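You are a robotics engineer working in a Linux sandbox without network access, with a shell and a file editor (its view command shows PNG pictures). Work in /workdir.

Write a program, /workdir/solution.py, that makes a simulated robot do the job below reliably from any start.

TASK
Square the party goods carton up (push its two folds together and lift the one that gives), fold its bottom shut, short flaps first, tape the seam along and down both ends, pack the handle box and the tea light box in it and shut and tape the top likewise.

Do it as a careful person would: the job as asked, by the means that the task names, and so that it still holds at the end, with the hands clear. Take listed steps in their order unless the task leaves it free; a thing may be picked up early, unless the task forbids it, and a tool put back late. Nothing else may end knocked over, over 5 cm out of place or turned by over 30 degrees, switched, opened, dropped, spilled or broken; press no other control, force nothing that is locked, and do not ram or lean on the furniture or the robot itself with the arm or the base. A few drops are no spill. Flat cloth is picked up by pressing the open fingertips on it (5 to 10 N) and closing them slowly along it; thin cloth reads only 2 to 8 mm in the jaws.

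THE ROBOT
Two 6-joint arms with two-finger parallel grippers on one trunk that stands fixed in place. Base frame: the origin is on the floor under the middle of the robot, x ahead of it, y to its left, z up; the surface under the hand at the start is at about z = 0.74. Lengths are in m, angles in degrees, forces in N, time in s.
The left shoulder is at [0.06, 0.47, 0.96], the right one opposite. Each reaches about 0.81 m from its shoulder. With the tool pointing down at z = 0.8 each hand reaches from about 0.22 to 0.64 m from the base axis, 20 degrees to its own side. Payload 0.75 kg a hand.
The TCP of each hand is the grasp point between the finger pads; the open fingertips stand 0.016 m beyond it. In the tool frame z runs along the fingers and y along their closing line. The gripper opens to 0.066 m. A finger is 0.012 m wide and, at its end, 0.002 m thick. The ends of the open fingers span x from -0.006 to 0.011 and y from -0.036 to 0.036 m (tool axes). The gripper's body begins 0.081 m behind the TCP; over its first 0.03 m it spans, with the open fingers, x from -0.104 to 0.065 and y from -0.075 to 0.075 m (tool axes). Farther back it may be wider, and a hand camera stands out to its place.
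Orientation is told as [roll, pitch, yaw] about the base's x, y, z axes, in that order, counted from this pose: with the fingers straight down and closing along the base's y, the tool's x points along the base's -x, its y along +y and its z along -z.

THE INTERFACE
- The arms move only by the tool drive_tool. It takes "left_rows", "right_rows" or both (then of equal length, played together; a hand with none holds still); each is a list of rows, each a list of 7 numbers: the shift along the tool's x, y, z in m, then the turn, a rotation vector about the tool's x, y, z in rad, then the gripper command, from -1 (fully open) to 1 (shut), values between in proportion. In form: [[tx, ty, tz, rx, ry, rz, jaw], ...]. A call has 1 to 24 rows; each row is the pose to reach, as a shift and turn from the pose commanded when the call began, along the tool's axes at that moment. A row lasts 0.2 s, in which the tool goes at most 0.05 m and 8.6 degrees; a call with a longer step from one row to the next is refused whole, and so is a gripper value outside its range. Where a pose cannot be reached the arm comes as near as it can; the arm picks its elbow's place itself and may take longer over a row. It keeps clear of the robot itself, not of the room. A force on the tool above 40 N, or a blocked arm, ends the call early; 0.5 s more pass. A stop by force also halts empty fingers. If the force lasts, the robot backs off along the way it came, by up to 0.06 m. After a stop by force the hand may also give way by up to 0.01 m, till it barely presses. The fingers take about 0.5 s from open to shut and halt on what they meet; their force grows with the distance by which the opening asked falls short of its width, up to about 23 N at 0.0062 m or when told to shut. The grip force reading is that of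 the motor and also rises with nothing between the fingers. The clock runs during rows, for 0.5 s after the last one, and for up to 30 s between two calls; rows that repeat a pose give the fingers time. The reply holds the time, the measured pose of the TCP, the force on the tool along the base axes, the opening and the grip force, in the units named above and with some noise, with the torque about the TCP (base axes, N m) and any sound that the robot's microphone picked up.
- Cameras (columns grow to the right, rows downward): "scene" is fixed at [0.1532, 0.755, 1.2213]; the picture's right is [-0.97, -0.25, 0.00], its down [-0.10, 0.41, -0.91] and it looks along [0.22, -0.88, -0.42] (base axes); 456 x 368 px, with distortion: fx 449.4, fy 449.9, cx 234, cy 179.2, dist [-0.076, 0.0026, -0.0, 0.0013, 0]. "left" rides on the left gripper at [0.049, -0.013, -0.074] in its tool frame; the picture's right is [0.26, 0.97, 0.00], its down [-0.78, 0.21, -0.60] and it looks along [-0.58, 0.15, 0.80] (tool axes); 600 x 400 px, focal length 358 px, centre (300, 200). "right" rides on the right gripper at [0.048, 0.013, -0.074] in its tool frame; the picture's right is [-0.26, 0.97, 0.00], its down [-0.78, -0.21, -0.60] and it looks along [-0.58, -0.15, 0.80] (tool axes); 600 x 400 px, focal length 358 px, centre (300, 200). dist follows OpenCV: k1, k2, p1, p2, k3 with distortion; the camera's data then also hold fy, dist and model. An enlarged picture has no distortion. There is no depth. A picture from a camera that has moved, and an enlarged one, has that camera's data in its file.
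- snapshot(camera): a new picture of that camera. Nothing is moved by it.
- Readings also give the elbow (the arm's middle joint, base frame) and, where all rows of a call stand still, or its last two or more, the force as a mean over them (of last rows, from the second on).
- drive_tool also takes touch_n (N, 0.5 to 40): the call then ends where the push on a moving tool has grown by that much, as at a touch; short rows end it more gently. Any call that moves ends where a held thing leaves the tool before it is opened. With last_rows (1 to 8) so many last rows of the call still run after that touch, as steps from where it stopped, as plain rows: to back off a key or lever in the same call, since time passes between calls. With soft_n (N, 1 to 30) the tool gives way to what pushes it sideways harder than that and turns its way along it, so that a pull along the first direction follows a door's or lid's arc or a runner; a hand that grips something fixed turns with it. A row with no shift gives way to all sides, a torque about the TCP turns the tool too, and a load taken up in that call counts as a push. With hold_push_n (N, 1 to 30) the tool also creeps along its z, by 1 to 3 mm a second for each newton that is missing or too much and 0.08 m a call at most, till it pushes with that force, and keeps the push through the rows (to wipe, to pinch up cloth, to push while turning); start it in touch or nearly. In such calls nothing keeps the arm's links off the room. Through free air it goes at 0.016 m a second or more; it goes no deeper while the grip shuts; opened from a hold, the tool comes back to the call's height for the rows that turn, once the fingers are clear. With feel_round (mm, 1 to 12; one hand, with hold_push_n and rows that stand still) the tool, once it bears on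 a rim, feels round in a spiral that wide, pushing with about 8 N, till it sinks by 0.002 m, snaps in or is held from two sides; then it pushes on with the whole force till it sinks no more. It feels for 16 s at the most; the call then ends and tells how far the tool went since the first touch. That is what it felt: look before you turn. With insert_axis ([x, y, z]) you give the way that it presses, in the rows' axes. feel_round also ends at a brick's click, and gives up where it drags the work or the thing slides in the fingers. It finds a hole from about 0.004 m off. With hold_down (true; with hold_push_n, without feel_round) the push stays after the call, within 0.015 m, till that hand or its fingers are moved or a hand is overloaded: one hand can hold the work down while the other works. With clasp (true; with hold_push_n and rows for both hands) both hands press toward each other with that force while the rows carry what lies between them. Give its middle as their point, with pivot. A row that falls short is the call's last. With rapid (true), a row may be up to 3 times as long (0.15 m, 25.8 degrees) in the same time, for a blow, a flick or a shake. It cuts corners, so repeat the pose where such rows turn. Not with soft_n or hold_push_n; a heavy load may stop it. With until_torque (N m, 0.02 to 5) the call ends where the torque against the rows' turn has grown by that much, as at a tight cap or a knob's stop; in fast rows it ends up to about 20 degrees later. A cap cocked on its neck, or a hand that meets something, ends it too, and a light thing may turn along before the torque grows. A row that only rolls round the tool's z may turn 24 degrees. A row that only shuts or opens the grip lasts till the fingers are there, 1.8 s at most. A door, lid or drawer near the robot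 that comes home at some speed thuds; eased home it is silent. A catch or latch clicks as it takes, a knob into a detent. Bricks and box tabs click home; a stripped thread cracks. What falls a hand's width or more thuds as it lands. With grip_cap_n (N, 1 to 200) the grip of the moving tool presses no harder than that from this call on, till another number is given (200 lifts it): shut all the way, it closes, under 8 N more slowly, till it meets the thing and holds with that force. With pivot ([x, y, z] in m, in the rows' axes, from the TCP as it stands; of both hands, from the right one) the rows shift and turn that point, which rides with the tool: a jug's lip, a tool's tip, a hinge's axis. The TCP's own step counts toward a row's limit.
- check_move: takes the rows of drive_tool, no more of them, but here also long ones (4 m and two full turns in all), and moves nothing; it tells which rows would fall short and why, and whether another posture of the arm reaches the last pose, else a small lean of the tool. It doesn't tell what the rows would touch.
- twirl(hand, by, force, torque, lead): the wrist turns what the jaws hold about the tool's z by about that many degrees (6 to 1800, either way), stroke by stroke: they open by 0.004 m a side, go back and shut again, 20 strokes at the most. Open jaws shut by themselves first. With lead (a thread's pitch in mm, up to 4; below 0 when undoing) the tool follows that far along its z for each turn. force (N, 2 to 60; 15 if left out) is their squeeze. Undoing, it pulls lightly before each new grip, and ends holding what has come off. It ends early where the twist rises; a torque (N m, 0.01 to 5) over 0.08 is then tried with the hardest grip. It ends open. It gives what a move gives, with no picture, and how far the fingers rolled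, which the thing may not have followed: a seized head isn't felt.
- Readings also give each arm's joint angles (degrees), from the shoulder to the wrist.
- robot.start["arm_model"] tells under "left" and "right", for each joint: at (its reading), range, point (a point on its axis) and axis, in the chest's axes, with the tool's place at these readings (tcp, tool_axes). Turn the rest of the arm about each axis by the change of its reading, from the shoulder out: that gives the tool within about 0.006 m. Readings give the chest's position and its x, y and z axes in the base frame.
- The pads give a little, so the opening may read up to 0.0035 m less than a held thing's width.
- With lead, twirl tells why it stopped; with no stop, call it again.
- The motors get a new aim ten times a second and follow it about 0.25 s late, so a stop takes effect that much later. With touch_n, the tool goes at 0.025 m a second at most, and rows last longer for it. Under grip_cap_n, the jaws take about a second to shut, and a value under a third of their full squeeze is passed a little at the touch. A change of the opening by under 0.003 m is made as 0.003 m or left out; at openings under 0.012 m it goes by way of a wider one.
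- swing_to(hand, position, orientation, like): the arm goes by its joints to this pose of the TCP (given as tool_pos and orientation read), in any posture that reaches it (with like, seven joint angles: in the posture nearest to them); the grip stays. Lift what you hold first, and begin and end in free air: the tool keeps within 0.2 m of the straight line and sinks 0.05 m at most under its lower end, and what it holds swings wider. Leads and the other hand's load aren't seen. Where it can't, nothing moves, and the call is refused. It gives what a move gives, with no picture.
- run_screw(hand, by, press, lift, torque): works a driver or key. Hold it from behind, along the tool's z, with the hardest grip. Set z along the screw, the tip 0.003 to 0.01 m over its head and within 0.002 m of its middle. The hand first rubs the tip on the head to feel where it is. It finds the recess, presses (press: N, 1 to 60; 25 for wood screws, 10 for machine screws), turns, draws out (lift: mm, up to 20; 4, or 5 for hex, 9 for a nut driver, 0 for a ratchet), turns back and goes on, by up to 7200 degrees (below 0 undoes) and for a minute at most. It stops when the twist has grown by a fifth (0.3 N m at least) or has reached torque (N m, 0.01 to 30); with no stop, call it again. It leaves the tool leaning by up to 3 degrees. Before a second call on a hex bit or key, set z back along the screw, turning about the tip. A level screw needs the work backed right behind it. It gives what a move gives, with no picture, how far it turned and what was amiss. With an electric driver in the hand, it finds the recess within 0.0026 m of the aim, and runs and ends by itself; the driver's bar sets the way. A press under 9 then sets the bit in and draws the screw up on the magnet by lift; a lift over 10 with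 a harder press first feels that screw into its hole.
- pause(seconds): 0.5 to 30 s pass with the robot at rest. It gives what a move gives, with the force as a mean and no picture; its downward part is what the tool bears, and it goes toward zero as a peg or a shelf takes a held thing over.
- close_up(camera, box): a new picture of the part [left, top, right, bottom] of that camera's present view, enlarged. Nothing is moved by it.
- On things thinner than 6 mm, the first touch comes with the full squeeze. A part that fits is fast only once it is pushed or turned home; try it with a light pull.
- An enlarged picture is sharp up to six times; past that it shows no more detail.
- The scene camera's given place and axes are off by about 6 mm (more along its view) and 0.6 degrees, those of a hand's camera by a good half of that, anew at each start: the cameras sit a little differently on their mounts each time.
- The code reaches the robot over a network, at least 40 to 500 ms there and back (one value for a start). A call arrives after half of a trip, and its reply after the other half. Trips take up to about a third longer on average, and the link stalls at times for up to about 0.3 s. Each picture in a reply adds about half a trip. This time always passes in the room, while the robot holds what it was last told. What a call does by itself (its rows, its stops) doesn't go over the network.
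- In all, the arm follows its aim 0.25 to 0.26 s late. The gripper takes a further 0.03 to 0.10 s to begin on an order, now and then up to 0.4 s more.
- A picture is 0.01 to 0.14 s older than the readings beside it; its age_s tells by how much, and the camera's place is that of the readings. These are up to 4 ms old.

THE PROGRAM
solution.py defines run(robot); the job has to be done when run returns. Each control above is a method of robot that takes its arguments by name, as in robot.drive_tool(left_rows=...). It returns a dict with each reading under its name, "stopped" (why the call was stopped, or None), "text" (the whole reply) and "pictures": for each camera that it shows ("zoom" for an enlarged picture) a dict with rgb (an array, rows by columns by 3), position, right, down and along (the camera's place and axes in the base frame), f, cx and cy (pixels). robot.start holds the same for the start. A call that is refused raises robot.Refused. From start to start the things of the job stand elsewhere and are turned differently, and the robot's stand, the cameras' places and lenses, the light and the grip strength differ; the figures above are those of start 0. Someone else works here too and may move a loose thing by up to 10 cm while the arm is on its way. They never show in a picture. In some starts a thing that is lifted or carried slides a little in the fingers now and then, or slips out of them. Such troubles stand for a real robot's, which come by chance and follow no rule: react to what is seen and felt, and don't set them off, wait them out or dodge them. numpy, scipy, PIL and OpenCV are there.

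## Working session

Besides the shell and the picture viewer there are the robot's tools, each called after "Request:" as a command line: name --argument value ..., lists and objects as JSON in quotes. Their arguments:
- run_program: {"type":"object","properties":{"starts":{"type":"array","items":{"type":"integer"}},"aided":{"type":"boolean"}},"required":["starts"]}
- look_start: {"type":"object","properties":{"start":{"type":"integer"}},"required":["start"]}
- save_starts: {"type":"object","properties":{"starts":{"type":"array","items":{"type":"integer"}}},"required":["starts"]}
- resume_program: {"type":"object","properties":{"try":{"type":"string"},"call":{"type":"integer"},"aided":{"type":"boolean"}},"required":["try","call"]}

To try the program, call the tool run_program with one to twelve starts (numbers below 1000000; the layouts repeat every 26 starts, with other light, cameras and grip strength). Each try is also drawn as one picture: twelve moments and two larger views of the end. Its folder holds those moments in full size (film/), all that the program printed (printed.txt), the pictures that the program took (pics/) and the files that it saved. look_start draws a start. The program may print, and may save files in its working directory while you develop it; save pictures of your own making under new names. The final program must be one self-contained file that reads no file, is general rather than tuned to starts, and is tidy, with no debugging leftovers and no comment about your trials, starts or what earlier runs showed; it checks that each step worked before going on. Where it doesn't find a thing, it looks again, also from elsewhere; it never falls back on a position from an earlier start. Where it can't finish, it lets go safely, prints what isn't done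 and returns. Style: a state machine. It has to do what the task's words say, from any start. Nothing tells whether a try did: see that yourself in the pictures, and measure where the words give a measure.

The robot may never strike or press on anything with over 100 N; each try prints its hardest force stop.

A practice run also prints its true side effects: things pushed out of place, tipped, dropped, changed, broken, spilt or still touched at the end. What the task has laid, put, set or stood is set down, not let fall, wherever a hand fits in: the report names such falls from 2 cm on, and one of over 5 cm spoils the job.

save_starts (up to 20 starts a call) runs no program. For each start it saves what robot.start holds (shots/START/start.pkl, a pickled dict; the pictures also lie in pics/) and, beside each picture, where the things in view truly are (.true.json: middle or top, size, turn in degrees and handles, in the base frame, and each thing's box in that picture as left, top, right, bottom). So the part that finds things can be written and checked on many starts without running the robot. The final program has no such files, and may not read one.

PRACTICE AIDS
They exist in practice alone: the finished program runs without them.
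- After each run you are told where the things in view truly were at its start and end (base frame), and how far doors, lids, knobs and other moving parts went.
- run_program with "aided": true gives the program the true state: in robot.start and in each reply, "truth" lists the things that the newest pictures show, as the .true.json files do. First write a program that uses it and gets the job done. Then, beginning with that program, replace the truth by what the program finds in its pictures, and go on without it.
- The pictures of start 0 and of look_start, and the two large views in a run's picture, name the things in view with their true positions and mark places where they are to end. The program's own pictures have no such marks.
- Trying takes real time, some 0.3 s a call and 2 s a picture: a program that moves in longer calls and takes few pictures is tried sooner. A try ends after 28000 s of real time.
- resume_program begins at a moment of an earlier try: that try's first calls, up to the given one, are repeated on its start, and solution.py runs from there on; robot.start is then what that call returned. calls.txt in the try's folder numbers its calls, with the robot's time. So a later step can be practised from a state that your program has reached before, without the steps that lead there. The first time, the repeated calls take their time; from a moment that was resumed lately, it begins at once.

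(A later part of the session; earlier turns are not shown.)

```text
check_gun_home: the tape gun is not seen
check_gun_home: the tape gun is not seen
check_gun_home: the tape gun is not seen
check_gun_home: the tape gun is not seen
END top recover ['tape the top', 'put the tape gun back']

start 122: the program ran to its end; ended at 1107 s after 652 calls; force stops 0; side effects: none; picture: runs/136_start122/film.png
truly, at the start (base frame, m): handle box middle [0.295, 0.243, 0.759], turned 10.0 degrees; party goods carton inside top [0.234, -0.003, 0.828], turned -88.0 degrees; tea light box middle [0.47, 0.32, 0.758], turned 103.0 degrees; party goods carton left top flap middle [0.387, 0.038, 0.749], turned to 0.0 degrees (shut 90.0, open 0.0); party goods carton left wall middle [0.287, 0.034, 0.749], turned to 2.0 degrees (shut 90.0, open 0.0); party goods carton front top flap middle [0.393, 0.003, 0.742], turned to 0.0 degrees (shut 90.0, open 0.0); party goods carton left bottom flap middle [0.188, 0.03, 0.749], turned to 0.0 degrees (shut 90.0, open 0.0); party goods carton back top flap middle [0.399, -0.167, 0.752], turned to 0.0 degrees (shut 90.0, open 0.0); party goods carton back wall middle [0.295, -0.171, 0.752], turned to 178.0 degrees (shut 90.0, open 0.0); party goods carton front bottom flap middle [0.185, -0.005, 0.742], turned to 0.0 degrees (shut 90.0, open 0.0); party goods carton back bottom flap middle [0.192, -0.175, 0.752], turned to 0.0 degrees (shut 90.0, open 0.0); carton leaflet middle [0.687, -0.056, 0.873], turned -95.0 degrees
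truly, at the end (base frame, m): party goods carton middle [0.379, -0.186, 0.802], turned 164.0 degrees; party goods carton back top flap middle [0.412, -0.06, 0.863], turned to 90.2 degrees (shut 90.0, open 0.0); party goods carton back wall middle [0.425, -0.019, 0.802], turned to 91.2 degrees (shut 90.0, open 0.0); party goods carton left top flap middle [0.477, -0.125, 0.859], turned to 90.0 degrees (shut 90.0, open 0.0); party goods carton right top flap middle [0.326, -0.079, 0.859], turned to 90.0 degrees (shut 90.0, open 0.0); party goods carton front top flap middle [0.391, -0.145, 0.863], turned to 90.2 degrees (shut 90.0, open 0.0); party goods carton left wall middle [0.519, -0.137, 0.802], turned to 88.8 degrees (shut 90.0, open 0.0); carton leaflet middle [0.687, -0.056, 0.873], turned -95.0 degrees; party goods carton right wall middle [0.285, -0.068, 0.802], turned to 88.8 degrees (shut 90.0, open 0.0); blue tape gun middle [0.404, -0.428, 0.769], turned 9.0 degrees
truly, parts that move: party goods carton left top flap turns from 90 (shut) to 0 (open) degrees: 0 at the start, -0.9 to 148.7 on the way, 90 at the end; party goods carton left wall turns from 90 (shut) to 0 (open) degrees: 2 at the start, 2 to 123.1 on the way, 88.8 at the end; party goods carton front top flap turns from 90 (shut) to 0 (open) degrees: 0 at the start, -15.1 to 90.3 on the way, 90.2 at the end; party goods carton left bottom flap turns from 90 (shut) to 0 (open) degrees: 0 at the start, 0 to 159.1 on the way, 89.7 at the end; party goods carton back top flap turns from 90 (shut) to 0 (open) degrees: 0 at the start, -2.1 to 90.3 on the way, 90.2 at the end; party goods carton back wall turns from 90 (shut) to 0 (open) degrees: 178 at the start, 56.9 to 178 on the way, 91.2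 at the end; party goods carton front bottom flap turns from 90 (shut) to 0 (open) degrees: 0 at the start, -6.7 to 90.3 on the way, 90 at the end; party goods carton back bottom flap turns from 90 (shut) to 0 (open) degrees: 0 at the start, -5.9 to 90.3 on the way, 90 at the end
rips {'far': 3, 'top': 12, 'near': 3}
pack handle box -0.0037016813189375553 [-0.0109 -0.0351  0.7829]
pack tea light box 0.0032713516481420735 [-0.013   0.029   0.7849]
rips {'far': 5, 'top': 11, 'near': 3}
END top None []

start 123: the program ran to its end; ended at 1437 s after 808 calls; force stops 0; side effects: none; picture: runs/136_start123/film.png
truly, at the start (base frame, m): party goods carton middle [0.335, 0.013, 0.742], turned -95.0 degrees; handle box middle [0.359, 0.301, 0.759], turned 87.0 degrees; party goods carton inside top [0.281, 0.017, 0.828], turned -95.0 degrees; tea light box middle [0.482, 0.263, 0.758], turned 174.0 degrees; party goods carton left wall middle [0.338, 0.048, 0.749], turned to 2.0 degrees (shut 90.0, open 0.0); party goods carton left bottom flap middle [0.239, 0.056, 0.749], turned to 0.0 degrees (shut 90.0, open 0.0); party goods carton front bottom flap middle [0.232, 0.021, 0.742], turned to 0.0 degrees (shut 90.0, open 0.0); party goods carton back wall middle [0.322, -0.156, 0.752], turned to 178.0 degrees (shut 90.0, open 0.0); party goods carton left top flap middle [0.438, 0.04, 0.749], turned to 0.0 degrees (shut 90.0, open 0.0); party goods carton back bottom flap middle [0.218, -0.148, 0.752], turned to 0.0 degrees (shut 90.0, open 0.0); party goods carton front top flap middle [0.439, 0.005, 0.742], turned to 0.0 degrees (shut 90.0, open 0.0); party goods carton back top flap middle [0.425, -0.165, 0.752], turned to 0.0 degrees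 (shut 90.0, open 0.0); small bucket middle [0.46, 0.694, 0.794], turned -102.0 degrees
truly, at the end (base frame, m): party goods carton middle [0.391, -0.193, 0.802], turned 169.0 degrees; party goods carton back top flap middle [0.412, -0.064, 0.863], turned to 89.9 degrees (shut 90.0, open 0.0); party goods carton back wall middle [0.42, -0.021, 0.802], turned to 91.4 degrees (shut 90.0, open 0.0); party goods carton left top flap middle [0.483, -0.123, 0.859], turned to 89.7 degrees (shut 90.0, open 0.0); party goods carton right top flap middle [0.329, -0.091, 0.859], turned to 90.4 degrees (shut 90.0, open 0.0); party goods carton front top flap middle [0.399, -0.15, 0.863], turned to 89.7 degrees (shut 90.0, open 0.0); party goods carton left wall middle [0.525, -0.13, 0.802], turned to 88.6 degrees (shut 90.0, open 0.0); party goods carton right wall middle [0.286, -0.083, 0.802], turned to 88.6 degrees (shut 90.0, open 0.0)
truly, parts that move: party goods carton left wall turns from 90 (shut) to 0 (open) degrees: 2 at the start, 2 to 135 on the way, 88.6 at the end; party goods carton left bottom flap turns from 90 (shut) to 0 (open) degrees: 0 at the start, -2.5 to 161 on the way, 89.8 at the end; party goods carton front bottom flap turns from 90 (shut) to 0 (open) degrees: 0 at the start, -2.9 to 90.4 on the way, 90 at the end; party goods carton back wall turns from 90 (shut) to 0 (open) degrees: 178 at the start, 45 to 178 on the way, 91.4 at the end; party goods carton left top flap turns from 90 (shut) to 0 (open) degrees: 0 at the start, 0 to 148.7 on the way, 89.7 at the end; party goods carton back bottom flap turns from 90 (shut) to 0 (open) degrees: 0 at the start, -5.9 to 90.4 on the way, 89.9 at the end; party goods carton front top flap turns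 from 90 (shut) to 0 (open) degrees: 0 at the start, -3.6 to 90.3 on the way, 89.7 at the end; party goods carton back top flap turns from 90 (shut) to 0 (open) degrees: 0 at the start, -5.8 to 90.3 on the way, 89.9 at the end
rips {'far': 5, 'top': 12, 'near': 1}
rips {'far': 8, 'top': 23, 'near': 2}
pack handle box 0.0013983186810624382 [-0.0138 -0.0366  0.7851]
pack tea light box 0.0026713516481420285 [-0.0151  0.0299  0.7851]
rips {'far': 5, 'top': 12, 'near': 3}
END top None []

start 124: the program ran to its end; ended at 1702 s after 884 calls; force stops 0; side effects: none; picture: runs/136_start124/film.png
truly, at the start (base frame, m): party goods carton middle [0.337, -0.141, 0.742], turned -79.0 degrees; handle box middle [0.323, 0.063, 0.759], turned 166.0 degrees; party goods carton inside top [0.284, -0.151, 0.828], turned -79.0 degrees; tea light box middle [0.448, 0.262, 0.758], turned 94.0 degrees; party goods carton back wall middle [0.369, -0.308, 0.752], turned to 178.0 degrees (shut 90.0, open 0.0); party goods carton back top flap middle [0.471, -0.288, 0.752], turned to 0.0 degrees (shut 90.0, open 0.0); party goods carton front top flap middle [0.439, -0.121, 0.742], turned to 0.0 degrees (shut 90.0, open 0.0); party goods carton left wall middle [0.331, -0.106, 0.749], turned to 2.0 degrees (shut 90.0, open 0.0); party goods carton left top flap middle [0.429, -0.088, 0.749], turned to 0.0 degrees (shut 90.0, open 0.0); party goods carton back bottom flap middle [0.267, -0.327, 0.752], turned to 0.0 degrees (shut 90.0, open 0.0); party goods carton front bottom flap middle [0.235, -0.16, 0.742], turned to 0.0 degrees (shut 90.0, open 0.0); party goods carton left bottom flap middle [0.233, -0.125, 0.749], turned to 0.0 degrees (shut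 90.0, open 0.0); carton leaflet middle [0.693, -0.096, 0.873], turned -92.0 degrees; blue tape gun middle [0.365, -0.52, 0.769], turned 5.0 degrees
truly, at the end (base frame, m): party goods carton middle [0.372, -0.2, 0.802], turned 169.0 degrees; party goods carton back top flap middle [0.397, -0.071, 0.863], turned to 90.5 degrees (shut 90.0, open 0.0); party goods carton back wall middle [0.405, -0.029, 0.802], turned to 90.1 degrees (shut 90.0, open 0.0); party goods carton left top flap middle [0.466, -0.129, 0.856], turned to 94.0 degrees (shut 90.0, open 0.0); party goods carton right top flap middle [0.311, -0.099, 0.856], turned to 94.3 degrees (shut 90.0, open 0.0); party goods carton front top flap middle [0.381, -0.157, 0.863], turned to 90.5 degrees (shut 90.0, open 0.0); party goods carton left wall middle [0.508, -0.137, 0.802], turned to 89.9 degrees (shut 90.0, open 0.0); party goods carton right wall middle [0.269, -0.091, 0.802], turned to 89.9 degrees (shut 90.0, open 0.0); carton leaflet middle [0.693, -0.096, 0.873], turned -92.0 degrees; blue tape gun middle [0.353, -0.52, 0.769], turned 4.0 degrees
truly, parts that move: party goods carton back wall turns from 90 (shut) to 0 (open) degrees: 178 at the start, 45 to 178 on the way, 90.1 at the end; party goods carton back top flap turns from 90 (shut) to 0 (open) degrees: 0 at the start, -4.4 to 90.8 on the way, 90.5 at the end; party goods carton front top flap turns from 90 (shut) to 0 (open) degrees: 0 at the start, -1.8 to 90.8 on the way, 90.5 at the end; party goods carton left wall turns from 90 (shut) to 0 (open) degrees: 2 at the start, 2 to 135 on the way, 89.9 at the end; party goods carton left top flap turns from 90 (shut) to 0 (open) degrees: 0 at the start, 0 to 149.1 on the way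, 94 at the end; party goods carton back bottom flap turns from 90 (shut) to 0 (open) degrees: 0 at the start, -5.3 to 90.4 on the way, 90 at the end; party goods carton front bottom flap turns from 90 (shut) to 0 (open) degrees: 0 at the start, -4.2 to 90.6 on the way, 90 at the end; party goods carton left bottom flap turns from 90 (shut) to 0 (open) degrees: 0 at the start, -0.5 to 163.5 on the way, 89.8 at the end
make_room: stopped in row 5 (left hand): the held thing left the tool
tape_far_end: the roller is not found over the seam
rips {}
take_gun: stopped in row 15 (right hand): the held thing left the tool
rips {'far': 5, 'top': 12, 'near': 4}
pack handle box -0.0018016813189376535 [-0.0287 -0.0423  0.7855]
pack tea light box -0.00022864835185798515 [-0.0283  0.0266  0.7841]
crease_short_flaps: the short flaps do not pass the rim
rips {'far': 4, 'top': 12, 'near': 3}
END top None []

start 125: the program ran to its end; ended at 1083 s after 664 calls; force stops 0; side effects: none; picture: runs/136_start125/film.png
truly, at the start (base frame, m): handle box middle [0.527, 0.256, 0.759], turned -52.0 degrees; party goods carton inside top [0.37, -0.091, 0.828], turned -70.0 degrees; tea light box middle [0.654, 0.102, 0.758], turned 23.0 degrees; cord end middle [0.341, 0.573, 0.746], turned 0.0 degrees; cord end middle [0.387, 0.573, 0.746], turned 180.0 degrees; party goods carton left bottom flap middle [0.315, -0.074, 0.749], turned to 0.0 degrees (shut 90.0, open 0.0); party goods carton front bottom flap middle [0.324, -0.108, 0.742], turned to 0.0 degrees (shut 90.0, open 0.0); party goods carton back bottom flap middle [0.383, -0.267, 0.752], turned to 0.0 degrees (shut 90.0, open 0.0); party goods carton left wall middle [0.409, -0.039, 0.749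], turned to 2.0 degrees (shut 90.0, open 0.0); small bucket middle [0.56, 0.644, 0.794], turned -102.0 degrees; party goods carton back wall middle [0.48, -0.231, 0.752], turned to 178.0 degrees (shut 90.0, open 0.0); small bucket middle [0.575, 0.812, 0.794], turned -76.0 degrees; party goods carton left top flap middle [0.502, -0.004, 0.749], turned to 0.0 degrees (shut 90.0, open 0.0); party goods carton front top flap middle [0.518, -0.035, 0.742], turned to 0.0 degrees (shut 90.0, open 0.0); party goods carton back top flap middle [0.578, -0.194, 0.752], turned to 0.0 degrees (shut 90.0, open 0.0); small bucket middle [0.565, 0.98, 0.794], turned -86.0 degrees
truly, at the end (base frame, m): party goods carton middle [0.38, -0.203, 0.802], turned 167.0 degrees; party goods carton back top flap middle [0.403, -0.075, 0.863], turned to 90.4 degrees (shut 90.0, open 0.0); party goods carton back wall middle [0.413, -0.033, 0.802], turned to 92.2 degrees (shut 90.0, open 0.0); party goods carton left top flap middle [0.473, -0.137, 0.859], turned to 90.8 degrees (shut 90.0, open 0.0); party goods carton right top flap middle [0.32, -0.099, 0.856], turned to 93.9 degrees (shut 90.0, open 0.0); party goods carton front top flap middle [0.39, -0.161, 0.863], turned to 90.1 degrees (shut 90.0, open 0.0); party goods carton left wall middle [0.515, -0.145, 0.802], turned to 87.8 degrees (shut 90.0, open 0.0); party goods carton right wall middle [0.278, -0.091, 0.802], turned to 87.8 degrees (shut 90.0, open 0.0)
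truly, parts that move: party goods carton left bottom flap turns from 90 (shut) to 0 (open) degrees: 0 at the start, 0 to 167.4 on the way, 89.8 at the end; party goods carton front bottom flap turns from 90 (shut) to 0 (open) degrees: 0 at the start, -10.2 to 90.6 on the way, 90 at the end; party goods carton back bottom flap turns from 90 (shut) to 0 (open) degrees: 0 at the start, -11.9 to 90.4 on the way, 90 at the end; party goods carton left wall turns from 90 (shut) to 0 (open) degrees: 2 at the start, 2 to 127.9 on the way, 87.8 at the end; party goods carton back wall turns from 90 (shut) to 0 (open) degrees: 178 at the start, 52.1 to 178 on the way, 92.2 at the end; party goods carton left top flap turns from 90 (shut) to 0 (open) degrees: 0 at the start, -1.9 to 149.2 on the way, 90.8 at the end; party goods carton front top flap turns from 90 (shut) to 0 (open) degrees: 0 at the start, -3.4 to 90.4 on the way, 90.1 at the end; party goods carton back top flap turns from 90 (shut) to 0 (open) degrees: 0 at the start, -10.6 to 90.4 on the way, 90.4 at the end
make_room: the tea light box cannot be moved out of the way
rips {'far': 3, 'top': 11, 'near': 3}
pack handle box 0.0009983186810623712 [-0.0106 -0.0348  0.788 ]
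pack tea light box 0.0035713516481420404 [-0.0125  0.0355  0.786 ]
rips {'far': 3, 'top': 11, 'near': 3}
END top None []

start 126: the program ran to its end; ended at 1150 s after 634 calls; force stops 0; side effects: none; picture: runs/136_start126/film.png
truly, at the start (base frame, m): party goods carton middle [0.386, -0.298, 0.742], turned -93.0 degrees; handle box middle [0.278, 0.023, 0.759], turned -6.0 degrees; party goods carton inside top [0.332, -0.295, 0.828], turned -93.0 degrees; tea light box middle [0.404, -0.06, 0.758], turned 87.0 degrees; party goods carton back wall middle [0.379, -0.467, 0.752], turned to 178.0 degrees (shut 90.0, open 0.0); party goods carton left bottom flap middle [0.288, -0.258, 0.749], turned to 0.0 degrees (shut 90.0, open 0.0); party goods carton back bottom flap middle [0.275, -0.463, 0.752], turned to 0.0 degrees (shut 90.0, open 0.0); party goods carton left wall middle [0.388, -0.262, 0.749], turned to 2.0 degrees (shut 90.0, open 0.0); party goods carton back top flap middle [0.482, -0.472, 0.752], turned to 0.0 degrees (shut 90.0, open 0.0); party goods carton front bottom flap middle [0.283, -0.293, 0.742], turned to 0.0 degrees (shut 90.0, open 0.0); party goods carton front top flap middle [0.49, -0.302, 0.742], turned to 0.0 degrees (shut 90.0, open 0.0); party goods carton left top flap middle [0.488, -0.267, 0.749], turned to 0.0 degrees (shut 90.0, open 0.0); blue tape gun middle [0.444, -0.684, 0.769], turned 20.0 degrees; carton leaflet middle [0.692, -0.314, 0.873], turned -90.0 degrees
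truly, at the end (base frame, m): party goods carton middle [0.382, -0.198, 0.802], turned 167.0 degrees; party goods carton back top flap middle [0.405, -0.07, 0.863], turned to 90.2 degrees (shut 90.0, open 0.0); party goods carton back wall middle [0.415, -0.027, 0.802], turned to 92.2 degrees (shut 90.0, open 0.0); party goods carton left top flap middle [0.475, -0.132, 0.859], turned to 90.0 degrees (shut 90.0, open 0.0); party goods carton right top flap middle [0.322, -0.094, 0.858], turned to 91.4 degrees (shut 90.0, open 0.0); party goods carton front top flap middle [0.392, -0.156, 0.863], turned to 90.0 degrees (shut 90.0, open 0.0); party goods carton left wall middle [0.517, -0.14, 0.802], turned to 87.8 degrees (shut 90.0, open 0.0); party goods carton right wall middle [0.28, -0.086, 0.802], turned to 87.8 degrees (shut 90.0, open 0.0)
truly, parts that move: party goods carton back wall turns from 90 (shut) to 0 (open) degrees: 178 at the start, 48.2 to 178 on the way, 92.2 at the end; party goods carton left bottom flap turns from 90 (shut) to 0 (open) degrees: 0 at the start, -0.7 to 161.3 on the way, 89.7 at the end; party goods carton back bottom flap turns from 90 (shut) to 0 (open) degrees: 0 at the start, -3 to 90.3 on the way, 90 at the end; party goods carton left wall turns from 90 (shut) to 0 (open) degrees: 2 at the start, 2 to 131.8 on the way, 87.8 at the end; party goods carton back top flap turns from 90 (shut) to 0 (open) degrees: 0 at the start, -4.7 to 90.3 on the way, 90.2 at the end; party goods carton front bottom flap turns from 90 (shut) to 0 (open) degrees: 0 at the start, -2.9 to 90.3 on the way, 90 at the end; party goods carton front top flap turns from 90 (shut) to 0 (open) degrees: 0 at the start, -2.7 to 90.3 on the way, 90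 at the end; party goods carton left top flap turns from 90 (shut) to 0 (open) degrees: 0 at the start, 0 to 148.9 on the way, 90 at the end
rips {'far': 3, 'top': 11, 'near': 3}
pack handle box -0.0030016813189376323 [-0.0113 -0.0314  0.7832]
pack tea light box 0.0028713516481421175 [-0.0126  0.0307  0.7859]
rips {'far': 5, 'top': 12, 'near': 3}
END top None []

start 127: the program ran to its end; ended at 1109 s after 696 calls; force stops 0; side effects: none; picture: runs/136_start127/film.png
truly, at the start (base frame, m): handle box middle [0.384, -0.008, 0.759], turned 140.0 degrees; party goods carton inside top [0.433, -0.245, 0.828], turned -92.0 degrees; tea light box middle [0.556, 0.004, 0.758], turned -72.0 degrees; small bucket middle [0.51, 0.544, 0.794], turned -102.0 degrees; small bucket middle [0.525, 0.712, 0.794], turned -76.0 degrees; cord end middle [0.337, 0.473, 0.746], turned 180.0 degrees; party goods carton front bottom flap middle [0.384, -0.244, 0.742], turned to 0.0 degrees (shut 90.0, open 0.0); party goods carton left bottom flap middle [0.389, -0.209, 0.749], turned to 0.0 degrees (shut 90.0, open 0.0); party goods carton back bottom flap middle [0.378, -0.413, 0.752], turned to 0.0 degrees (shut 90.0, open 0.0); party goods carton right bottom flap middle [0.381, -0.449, 0.745], turned to -0.0 degrees (shut 90.0, open 0.0); party goods carton left wall middle [0.489, -0.212, 0.749], turned to 2.0 degrees (shut 90.0, open 0.0); small bucket middle [0.515, 0.88, 0.794], turned -86.0 degrees; party goods carton back wall middle [0.482, -0.417, 0.752], turned to 178.0 degrees (shut 90.0, open 0.0); party goods carton left top flap middle [0.589, -0.216, 0.749], turned to 0.0 degrees (shut 90.0, open 0.0); party goods carton front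 top flap middle [0.591, -0.251, 0.742], turned to 0.0 degrees (shut 90.0, open 0.0); party goods carton back top flap middle [0.585, -0.421, 0.752], turned to 0.0 degrees (shut 90.0, open 0.0)
truly, at the end (base frame, m): party goods carton middle [0.369, -0.191, 0.802], turned 165.0 degrees; party goods carton back top flap middle [0.397, -0.064, 0.863], turned to 90.2 degrees (shut 90.0, open 0.0); party goods carton back wall middle [0.408, -0.022, 0.802], turned to 92.3 degrees (shut 90.0, open 0.0); party goods carton left top flap middle [0.464, -0.129, 0.859], turned to 90.0 degrees (shut 90.0, open 0.0); party goods carton right top flap middle [0.313, -0.085, 0.857], turned to 93.4 degrees (shut 90.0, open 0.0); party goods carton front top flap middle [0.38, -0.15, 0.863], turned to 90.2 degrees (shut 90.0, open 0.0); party goods carton left wall middle [0.506, -0.138, 0.802], turned to 87.7 degrees (shut 90.0, open 0.0); party goods carton right wall middle [0.271, -0.075, 0.802], turned to 87.7 degrees (shut 90.0, open 0.0)
truly, parts that move: party goods carton front bottom flap turns from 90 (shut) to 0 (open) degrees: 0 at the start, -6 to 90.5 on the way, 90 at the end; party goods carton left bottom flap turns from 90 (shut) to 0 (open) degrees: 0 at the start, 0 to 167 on the way, 89.7 at the end; party goods carton back bottom flap turns from 90 (shut) to 0 (open) degrees: 0 at the start, -2.7 to 90.3 on the way, 90 at the end; party goods carton right bottom flap turns from 90 (shut) to 0 (open) degrees: -0 at the start, -3.6 to 161.4 on the way, 89.7 at the end; party goods carton left wall turns from 90 (shut) to 0 (open) degrees: 2 at the start, 2 to 128.6 on the way, 87.7 at the end; party goods carton back wall turns from 90 (shut) to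 0 (open) degrees: 178 at the start, 51.4 to 178 on the way, 92.3 at the end; party goods carton left top flap turns from 90 (shut) to 0 (open) degrees: 0 at the start, -3.4 to 162 on the way, 90 at the end; party goods carton front top flap turns from 90 (shut) to 0 (open) degrees: 0 at the start, -5.6 to 90.3 on the way, 90.2 at the end
rips {'far': 4, 'top': 9, 'near': 3}
pack handle box -0.00020168131893760766 [-0.0094 -0.0367  0.7839]
pack tea light box 0.003971351648142107 [-0.0109  0.0282  0.7859]
return_gun: stopped in row 14 (right hand): the held thing left the tool
rips {'far': 3, 'top': 11, 'near': 4}
END top None []
```

```bash
cd /workdir; wc -l src/*.py; ls runs | tail -15; cat runs/136_start105/log.txt | tail -60
```

```text
   376 src/a_base.py
   543 src/b_eyes.py
   372 src/c_hands.py
   183 src/d_boxes.py
   312 src/e_gun.py
   376 src/f_job.py
   180 src/z_dev.py
    26 src/zz_exp.py
  2368 total
135_start97
135_start98
135_start99
136_start105
136_start111
136_start112
136_start117
136_start118
136_start120
136_start122
136_start123
136_start124
136_start125
136_start126
136_start127
== [390] top check_packed t=710
      colour area 0.79
   [393] packed True sup 
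== [393] top pack t=718
   [398] standing (363 -46 90.0) skew 3 short [3. 4.] long [-4.  3.] | lw=88 sup 0.88
   [401] boxes t(536 196 -1.8)err(-3 -5 0.2) sup 0.93
   [408] box_below t(538 212 -0.5)err(-1 11 1.5) sup 0.96 0.96
   [412] box_below t(537 216 -0.8)err(-2 15 1.2) sup 0.95 0.95
   [418] box_below t(542 213 -0.2)err(3 12 1.8) sup 0.97 0.97
pack lag -0.0034
pack lag 0.0066
pack lag 0.0006
pack lag -0.0007
pack tea light box 0.01687135164814202 [-0.0202  0.0265  0.7987]
   !! ("the tea light box does not come down on the carton's floor",) [('pack', 2118), ('pack', 1466)]
pack: the tea light box does not come down on the carton's floor
== [431] top recover t=782
   left [ 0.337  -0.0662  0.7987] [53.6, 61.2, 0.0, 44.0, 30.0, 72.5, -41.4] [-7.2, 11.9, 22.6] 0.044
   right [ 0.262  -0.3426  1.1549] [21.3, -26.0, 0.0, 98.2, 13.3, 99.6, -55.8] [0.8, 0.1, -0.3] 0.0659
   !! ('left hand out of reach, approached as far as the arm can: row 11 (row 11: the arm is stretched',) [('recover', 2143), ('free_hands', 2132), ('set_down', 1425), ('drive', 315)]
recover: left hand out of reach, approached as far as the arm can: row 11 (row 11: the arm is stretched
== [433] top recover t=787
   left [ 0.3369 -0.0658  0.9445] [53.7, 61.5, 0.0, 15.2, 28.5, 98.4, -27.3] [5.2, -6.5, -2.8] 0.044
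   right [ 0.262  -0.3426  1.1549] [21.3, -26.1, 0.0, 98.2, 13.3, 99.6, -55.8] [0.0, 0.2, -0.6] 0.0659
   !! ('left hand out of reach, approached as far as the arm can: row 1 (row 1: the arm is stretched',) [('recover', 2143), ('free_hands', 2132), ('set_down', 1425), ('drive', 315)]
recover: left hand out of reach, approached as far as the arm can: row 1 (row 1: the arm is stretched
== [435] top recover t=790
   left [ 0.3354 -0.0634  0.9431] [53.7, 60.8, 0.0, 16.7, 28.5, 98.4, -27.2] [6.4, -10.4, -3.1] 0.044
   right [ 0.262  -0.3426  1.155 ] [21.3, -26.1, 0.0, 98.2, 13.3, 99.6, -55.8] [-0.4, -0.4, -0.6] 0.0659
   !! ('left hand out of reach, approached as far as the arm can: row 1 (row 1: the arm is stretched',) [('recover', 2143), ('free_hands', 2132), ('set_down', 1425), ('drive', 315)]
recover: left hand out of reach, approached as far as the arm can: row 1 (row 1: the arm is stretched
== [437] top recover t=793
   left [ 0.3357 -0.0615  0.954 ] [53.5, 60.4, 0.0, 15.4, 28.6, 99.6, -26.7] [-1.1, -0.2, -3.3] 0.044
   right [ 0.2619 -0.3426  1.155 ] [21.3, -26.1, 0.0, 98.2, 13.3, 99.6, -55.8] [-0.2, 0.2, 0.2] 0.0659
   !! ('left hand out of reach, approached as far as the arm can: row 1 (row 1: the arm is stretched',) [('recover', 2143), ('free_hands', 2132), ('set_down', 1425), ('drive', 315)]
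recover: left hand out of reach, approached as far as the arm can: row 1 (row 1: the arm is stretched
== [439] top recover t=796
   left [ 0.3346 -0.0593  0.9671] [53.5, 59.5, 0.0, 14.6, 28.6, 100.7, -26.0] [-0.9, 1.1, -2.7] 0.044
   right [ 0.2619 -0.3426  1.155 ] [21.3, -26.1, 0.0, 98.2, 13.3, 99.6, -55.8] [-0.8, 0.0, 0.2] 0.0659
   !! ('left hand out of reach, approached as far as the arm can: row 1 (row 1: the arm is stretched',) [('recover', 2143), ('free_hands', 2132), ('set_down', 1425), ('drive', 315)]
recover: left hand out of reach, approached as far as the arm can: row 1 (row 1: the arm is stretched
== [441] top recover t=799
   left [ 0.334  -0.0565  0.977 ] [53.5, 58.8, 0.0, 14.0, 28.4, 101.7, -25.5] [-1.6, 1.3, -1.1] 0.044
   right [ 0.2619 -0.3426  1.155 ] [21.3, -26.1, 0.0, 98.2, 13.3, 99.6, -55.8] [0.4, -0.6, 0.5] 0.0659
   !! ('left hand out of reach, approached as far as the arm can: row 1 (row 1: the arm is stretched',) [('recover', 2143), ('free_hands', 2132), ('set_down', 1425), ('drive', 315)]
recover: left hand out of reach, approached as far as the arm can: row 1 (row 1: the arm is stretched
== [443] top recover t=802
   left [ 0.3335 -0.0555  0.9862] [53.5, 58.1, 0.0, 13.6, 28.3, 102.1, -25.3] [-3.4, 4.0, -0.5] 0.044
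   right [ 0.2619 -0.3425  1.155 ] [21.3, -26.1, 0.0, 98.2, 13.3, 99.6, -55.8] [0.3, -0.1, 0.0] 0.0659
   !! ('left hand out of reach, approached as far as the arm can: row 1 (row 1: the arm is stretched',) [('recover', 2143), ('free_hands', 2132), ('set_down', 1425), ('drive', 315)]
recover: left hand out of reach, approached as far as the arm can: row 1 (row 1: the arm is stretched
== [445] top recover t=805
   left [ 0.3332 -0.0543  0.9952] [53.5, 57.3, 0.0, 13.3, 28.3, 102.5, -25.1] [-3.0, 2.9, 1.0] 0.044
   right [ 0.2619 -0.3425  1.155 ] [21.3, -26.1, 0.0, 98.2, 13.3, 99.6, -55.8] [-0.1, -0.3, 0.1] 0.0659
   !! ('left hand out of reach, approached as far as the arm can: row 1 (row 1: the arm is stretched',) [('recover', 2143), ('free_hands', 2132), ('set_down', 1425), ('drive', 315)]
recover: left hand out of reach, approached as far as the arm can: row 1 (row 1: the arm is stretched
== [447] top recover t=808
   left [ 0.3325 -0.053   0.9925] [53.5, 58.0, 0.0, 12.4, 28.4, 103.4, -24.7] [-0.7, 0.4, -0.7] 0.044
   right [ 0.2619 -0.3425  1.155 ] [21.3, -26.1, 0.0, 98.2, 13.3, 99.6, -55.8] [0.2, -1.1, 0.0] 0.0659
END top recover ['pack the tea light box', 'fold the top shut', 'tape the top']
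```

```bash
cd /workdir; cat src/d_boxes.py
```

```text
# ---------------------------------------------------------------------------- handling the boxes

Grasp = namedtuple("Grasp", "flip pitch roll skew offset")
PACKING_PITCH, PACKING_LEAN, DOUBT = 18, 22, 0.012
PACKING_GRASPS = [Grasp(flip, PACKING_PITCH, 0, 0, 0) for flip in (0, 180)]


def awkwardness(choice):
    """How poor a grasp is, together with the doubt about the box's place that it allows for."""
    grasp, doubt = choice
    return (abs(grasp.pitch - 10) + 3 * abs(grasp.roll) + 4 * abs(grasp.skew) + 700 * abs(grasp.offset)
            - 1800 * doubt + 150 * (doubt == 0))


PARKING_GRASPS = sorted(((Grasp(*choice), doubt) for doubt in (2 * DOUBT, DOUBT, 0) for choice in itertools.product(
    (0, 180), range(-40, 51, 10), range(-20, 21, 10), range(-20, 21, 10), (0, 0.02, -0.02, 0.04, -0.04))),
    key=awkwardness)


def grasp_pose(name, place, grasp, rise=0.0, jaw=OPEN):
    """The hand at a box or over it; a hand that is pitched far stands back, so that its camera sees the box."""
    frame = rot_z(place.yaw + grasp.flip + grasp.skew) @ rot_x(grasp.roll)
    point = place.point(grasp.offset, 0, TABLE + BOX_SIZES[name][2] - 0.01)
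    back = max(0.0, rise - 0.03) * sind(max(0, grasp.pitch - 5))
    return Pose(point + frame @ vec(-back, 0, rise), frame @ rot_y(-grasp.pitch) @ TOOL_DOWN, jaw)


def clear_of_robot(pose):
    """Whether the gripper's body stays off the plate that the robot stands on."""
    body = pose.p + np.array(list(itertools.product((-0.104, 0.065), (-0.075, 0.075), (-0.081, -0.111)))) @ pose.R.T
    return not np.any((body[:, 0] < 0.18) & (body[:, 2] < 0.84))


def can_grasp(name, place, grasp, doubt=0.0):
    """Whether the left hand can take the box, even if it lies by doubt off its place and is turned a little."""
    if BOX_SIZES[name][1] / cosd(grasp.skew) + 0.012 * abs(sind(grasp.skew)) > 0.058:
        return False
    offsets = [(0, 0, 0)] + [doubt * vec(*heading(angle)[:2], turn) for angle in range(0, 360, 90)
                             for turn in (-300, 300) if doubt]
    paths = ([grasp_pose(name, Place(*(vec(*place) + offset)), grasp, rise) for rise in (0.1, 0)] for offset in offsets)
    return all(within_reach("left", *path) and clear_of_robot(path[-1]) for path in paths)


def packing_grasp(name, place, doubt=0.0):
    return next((grasp for grasp in PACKING_GRASPS if can_grasp(name, place, grasp, doubt)), None)


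def reachable(name, place, grasp):
    """The box's place, shifted along the box as little as is needed for the hand to get there."""
    for along in (0, -0.008, 0.008, -0.016, 0.016):
        near = Place(*place.point(along)[:2], place.yaw)
        if posture("left", grasp_pose(name, near, grasp)) is not None and stretch("left", grasp_pose(name, near, grasp)) < 0.602:
            return near
    raise Trouble(f"the {name} lies out of reach")


def gap_between(outline, other):
    """The clear distance between two rectangles, below zero where they overlap."""
    gaps = []
    for one, two in ((outline, other), (other, outline)):
        for corner, neighbour in zip(one, np.roll(one, 1, axis=0)):
            gaps.append(((two - corner) @ unit(corner - neighbour)).min())
    return max(gaps)


class BoxWork:
    """The moves that the left hand makes with the boxes."""

    def __init__(self, arms, eyes):
        self.arms, self.eyes = arms, eyes
        self.name = self.taken_from = self.height = None
        self.landings = 0

    def pick(self, name, place, grasp):
        """Takes a box, looking again on the way down, and notes the height that the hand reads at the grip."""
        arms = self.arms
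        arms.swing(left=grasp_pose(name, place, grasp, 0.12))
        for rise in (0.12, 0.04):
            for _ in range(3):
                arms.move(left=grasp_pose(name, place, grasp, rise))
                trim = arms.settle(left=grasp_pose(name, place, grasp, rise))["left"]
                before, place = place, reachable(name, self.eyes.box_below(name, place), grasp)
                if before.distance(place) < 0.015:
                    break
        place = Place(*place.point(0, (0, 0.005, -0.005)[self.landings % 3])[:2], place.yaw)
        over, goal = (grasp_pose(name, place, grasp, rise) for rise in (0.03, 0))
        arms.move(left=shifted(over, trim), step=0.012)
        trim = np.minimum(arms.settle(left=over)["left"], (1, 1, 0.012))
        arms.move(left=shifted(goal, trim), step=0.012)
        for _ in range(2):
            high = arms.pose("left").p[2] - goal.p[2]
            if high > 0.007 and arms.force("left")[2] < 9:
                arms.move(left=shifted(arms.command["left"], -min(high, 0.01) * UP), step=0.008)
        if arms.pose("left").p[2] > goal.p[2] + 0.012:
            self.landings += 1
            raise Trouble(f"a finger has landed on the {name}")
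        arms.grip("left", SHUT, hold=5, grip_cap_n=14)
        self.name, self.taken_from, self.height, self.landings = name, (place, grasp), arms.pose("left").p[2], 0
        arms.move(left=shifted(grasp_pose(name, place, grasp, 0.1, SHUT), trim), step=0.02)
        self.check_grip()

    def holds(self):
        return self.name is not None and 0.03 < self.arms.width("left") < BOX_SIZES[self.name][1] + 0.006

    def check_grip(self):
        if not self.holds():
            raise Dropped(f"the {self.name} is not in the hand")

    def release(self, jaw=OPEN):
        self.arms.grip("left", jaw)
        self.name = None

    def put(self, place, grasp):
        """Sets the held box down on the table."""
        arms, name = self.arms, self.name
        arms.swing(left=grasp_pose(name, place, grasp, 0.1, SHUT), step=0.025, turn=6)
        arms.move(left=grasp_pose(name, place, grasp, 0.025, SHUT), step=0.02)
        self.check_grip()
        arms.move(left=shifted(arms.command["left"], (self.height - 0.005 - arms.pose("left").p[2]) * UP), step=0.008)
        self.release()
        arms.move(left=grasp_pose(name, place, grasp, 0.12), step=0.025)

    def set_down(self):
        """Puts a box that is still in the hand back where it was taken."""
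        if self.name:
            self.arms.grip("left", SHUT, hold=5)
        if self.holds():
            place, grasp = self.taken_from
            hand = self.arms.pose("left", SHUT)
            if hand.p[1] < place.y - 0.05:
                hand = shifted(hand, max(0, RIM_UPRIGHT + FLAP + 0.06 - hand.p[2]) * UP)
                self.arms.move(left=[hand, shifted(hand, vec(0, place.y - hand.p[1], 0))], step=0.02)
            self.put(place, grasp)
        self.name = None

    def pack(self, carton, lean):
        """Lowers the held box into the carton and sets it down with the hand at lean, which takes it to one side.

        The gripper's body is nearly as wide as the carton, so its ends pass the flaps' edges one after the other.
        """
        arms, width = self.arms, BOX_SIZES[self.name][1]
        brim, floor = RIM_UPRIGHT + FLAP, self.height + 2 * BOARD + width / 2 * abs(sind(lean))
        ajar = jaw_for(min(width + 0.012, 0.066))

        def at(z, lean=PACKING_LEAN, across=0.0, jaw=SHUT):
            for more in range(10):
                axes = rot_z(carton.yaw + 180) @ rot_x(lean) @ rot_y(-PACKING_PITCH - more) @ TOOL_DOWN
                pose = Pose(vec(*(carton.point(0.018, across) + 0.09 * axes[:, 2])[:2], z), axes, jaw)
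                if stretch("left", pose) < 0.59:
                    break
            return pose

        def lower(*path):
            arms.move(left=[shifted(pose, trim) for pose in path], step=0.012)
            lag = arms.pose("left").p[2] - path[-1].p[2]
            print("pack lag", round(lag, 4))
            if lag > 0.025:
                raise Trouble("the hand does not get into the carton")
            trim[2] -= np.clip(lag, -0.008, 0.008)

        over = at(brim + 0.06, across=0.018)
        arms.swing(left=shifted(over, 0.29 * heading(carton.yaw)), step=0.025, turn=6)
        arms.move(left=over, step=0.025)
        trim = arms.settle(left=over)["left"]
        self.check_grip()
        lower(at(brim, across=0.018), at(brim - 0.025, across=-0.018))
        lower(at(brim - 0.068, across=-0.018))
        lower(at(brim - 0.072, across=0.018), at(brim - 0.118, across=0.018))
        lower(at(brim - 0.12), at(brim - 0.12, lean), at(floor + 0.025, lean))
        arms.move(left=shifted(arms.command["left"], (floor - 0.008 - arms.pose("left").p[2]) * UP), step=0.008)
        print("pack", self.name, arms.pose("left").p[2] - floor, carton.local(arms.pose("left").p))
        if arms.pose("left").p[2] > floor + 0.016:
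            raise Trouble(f"the {self.name} does not come down on the carton's floor")
        self.release(ajar)
        arms.move(left=[shifted(at(brim - 0.11, side, jaw=ajar), trim) for side in (lean, PACKING_LEAN)]
                  + [at(brim + 0.06, jaw=OPEN)], step=0.02)

    def look_into(self, carton):
        sight, camera = unit(vec(-0.47, 0.12, 0.88)), vec(0.049, -0.013, -0.074)
        axes = leaning(carton.yaw, 32, 180)
        self.arms.swing(left=Pose(carton.point(z=TABLE) - axes @ (0.4 * sight + camera), axes, OPEN))
```

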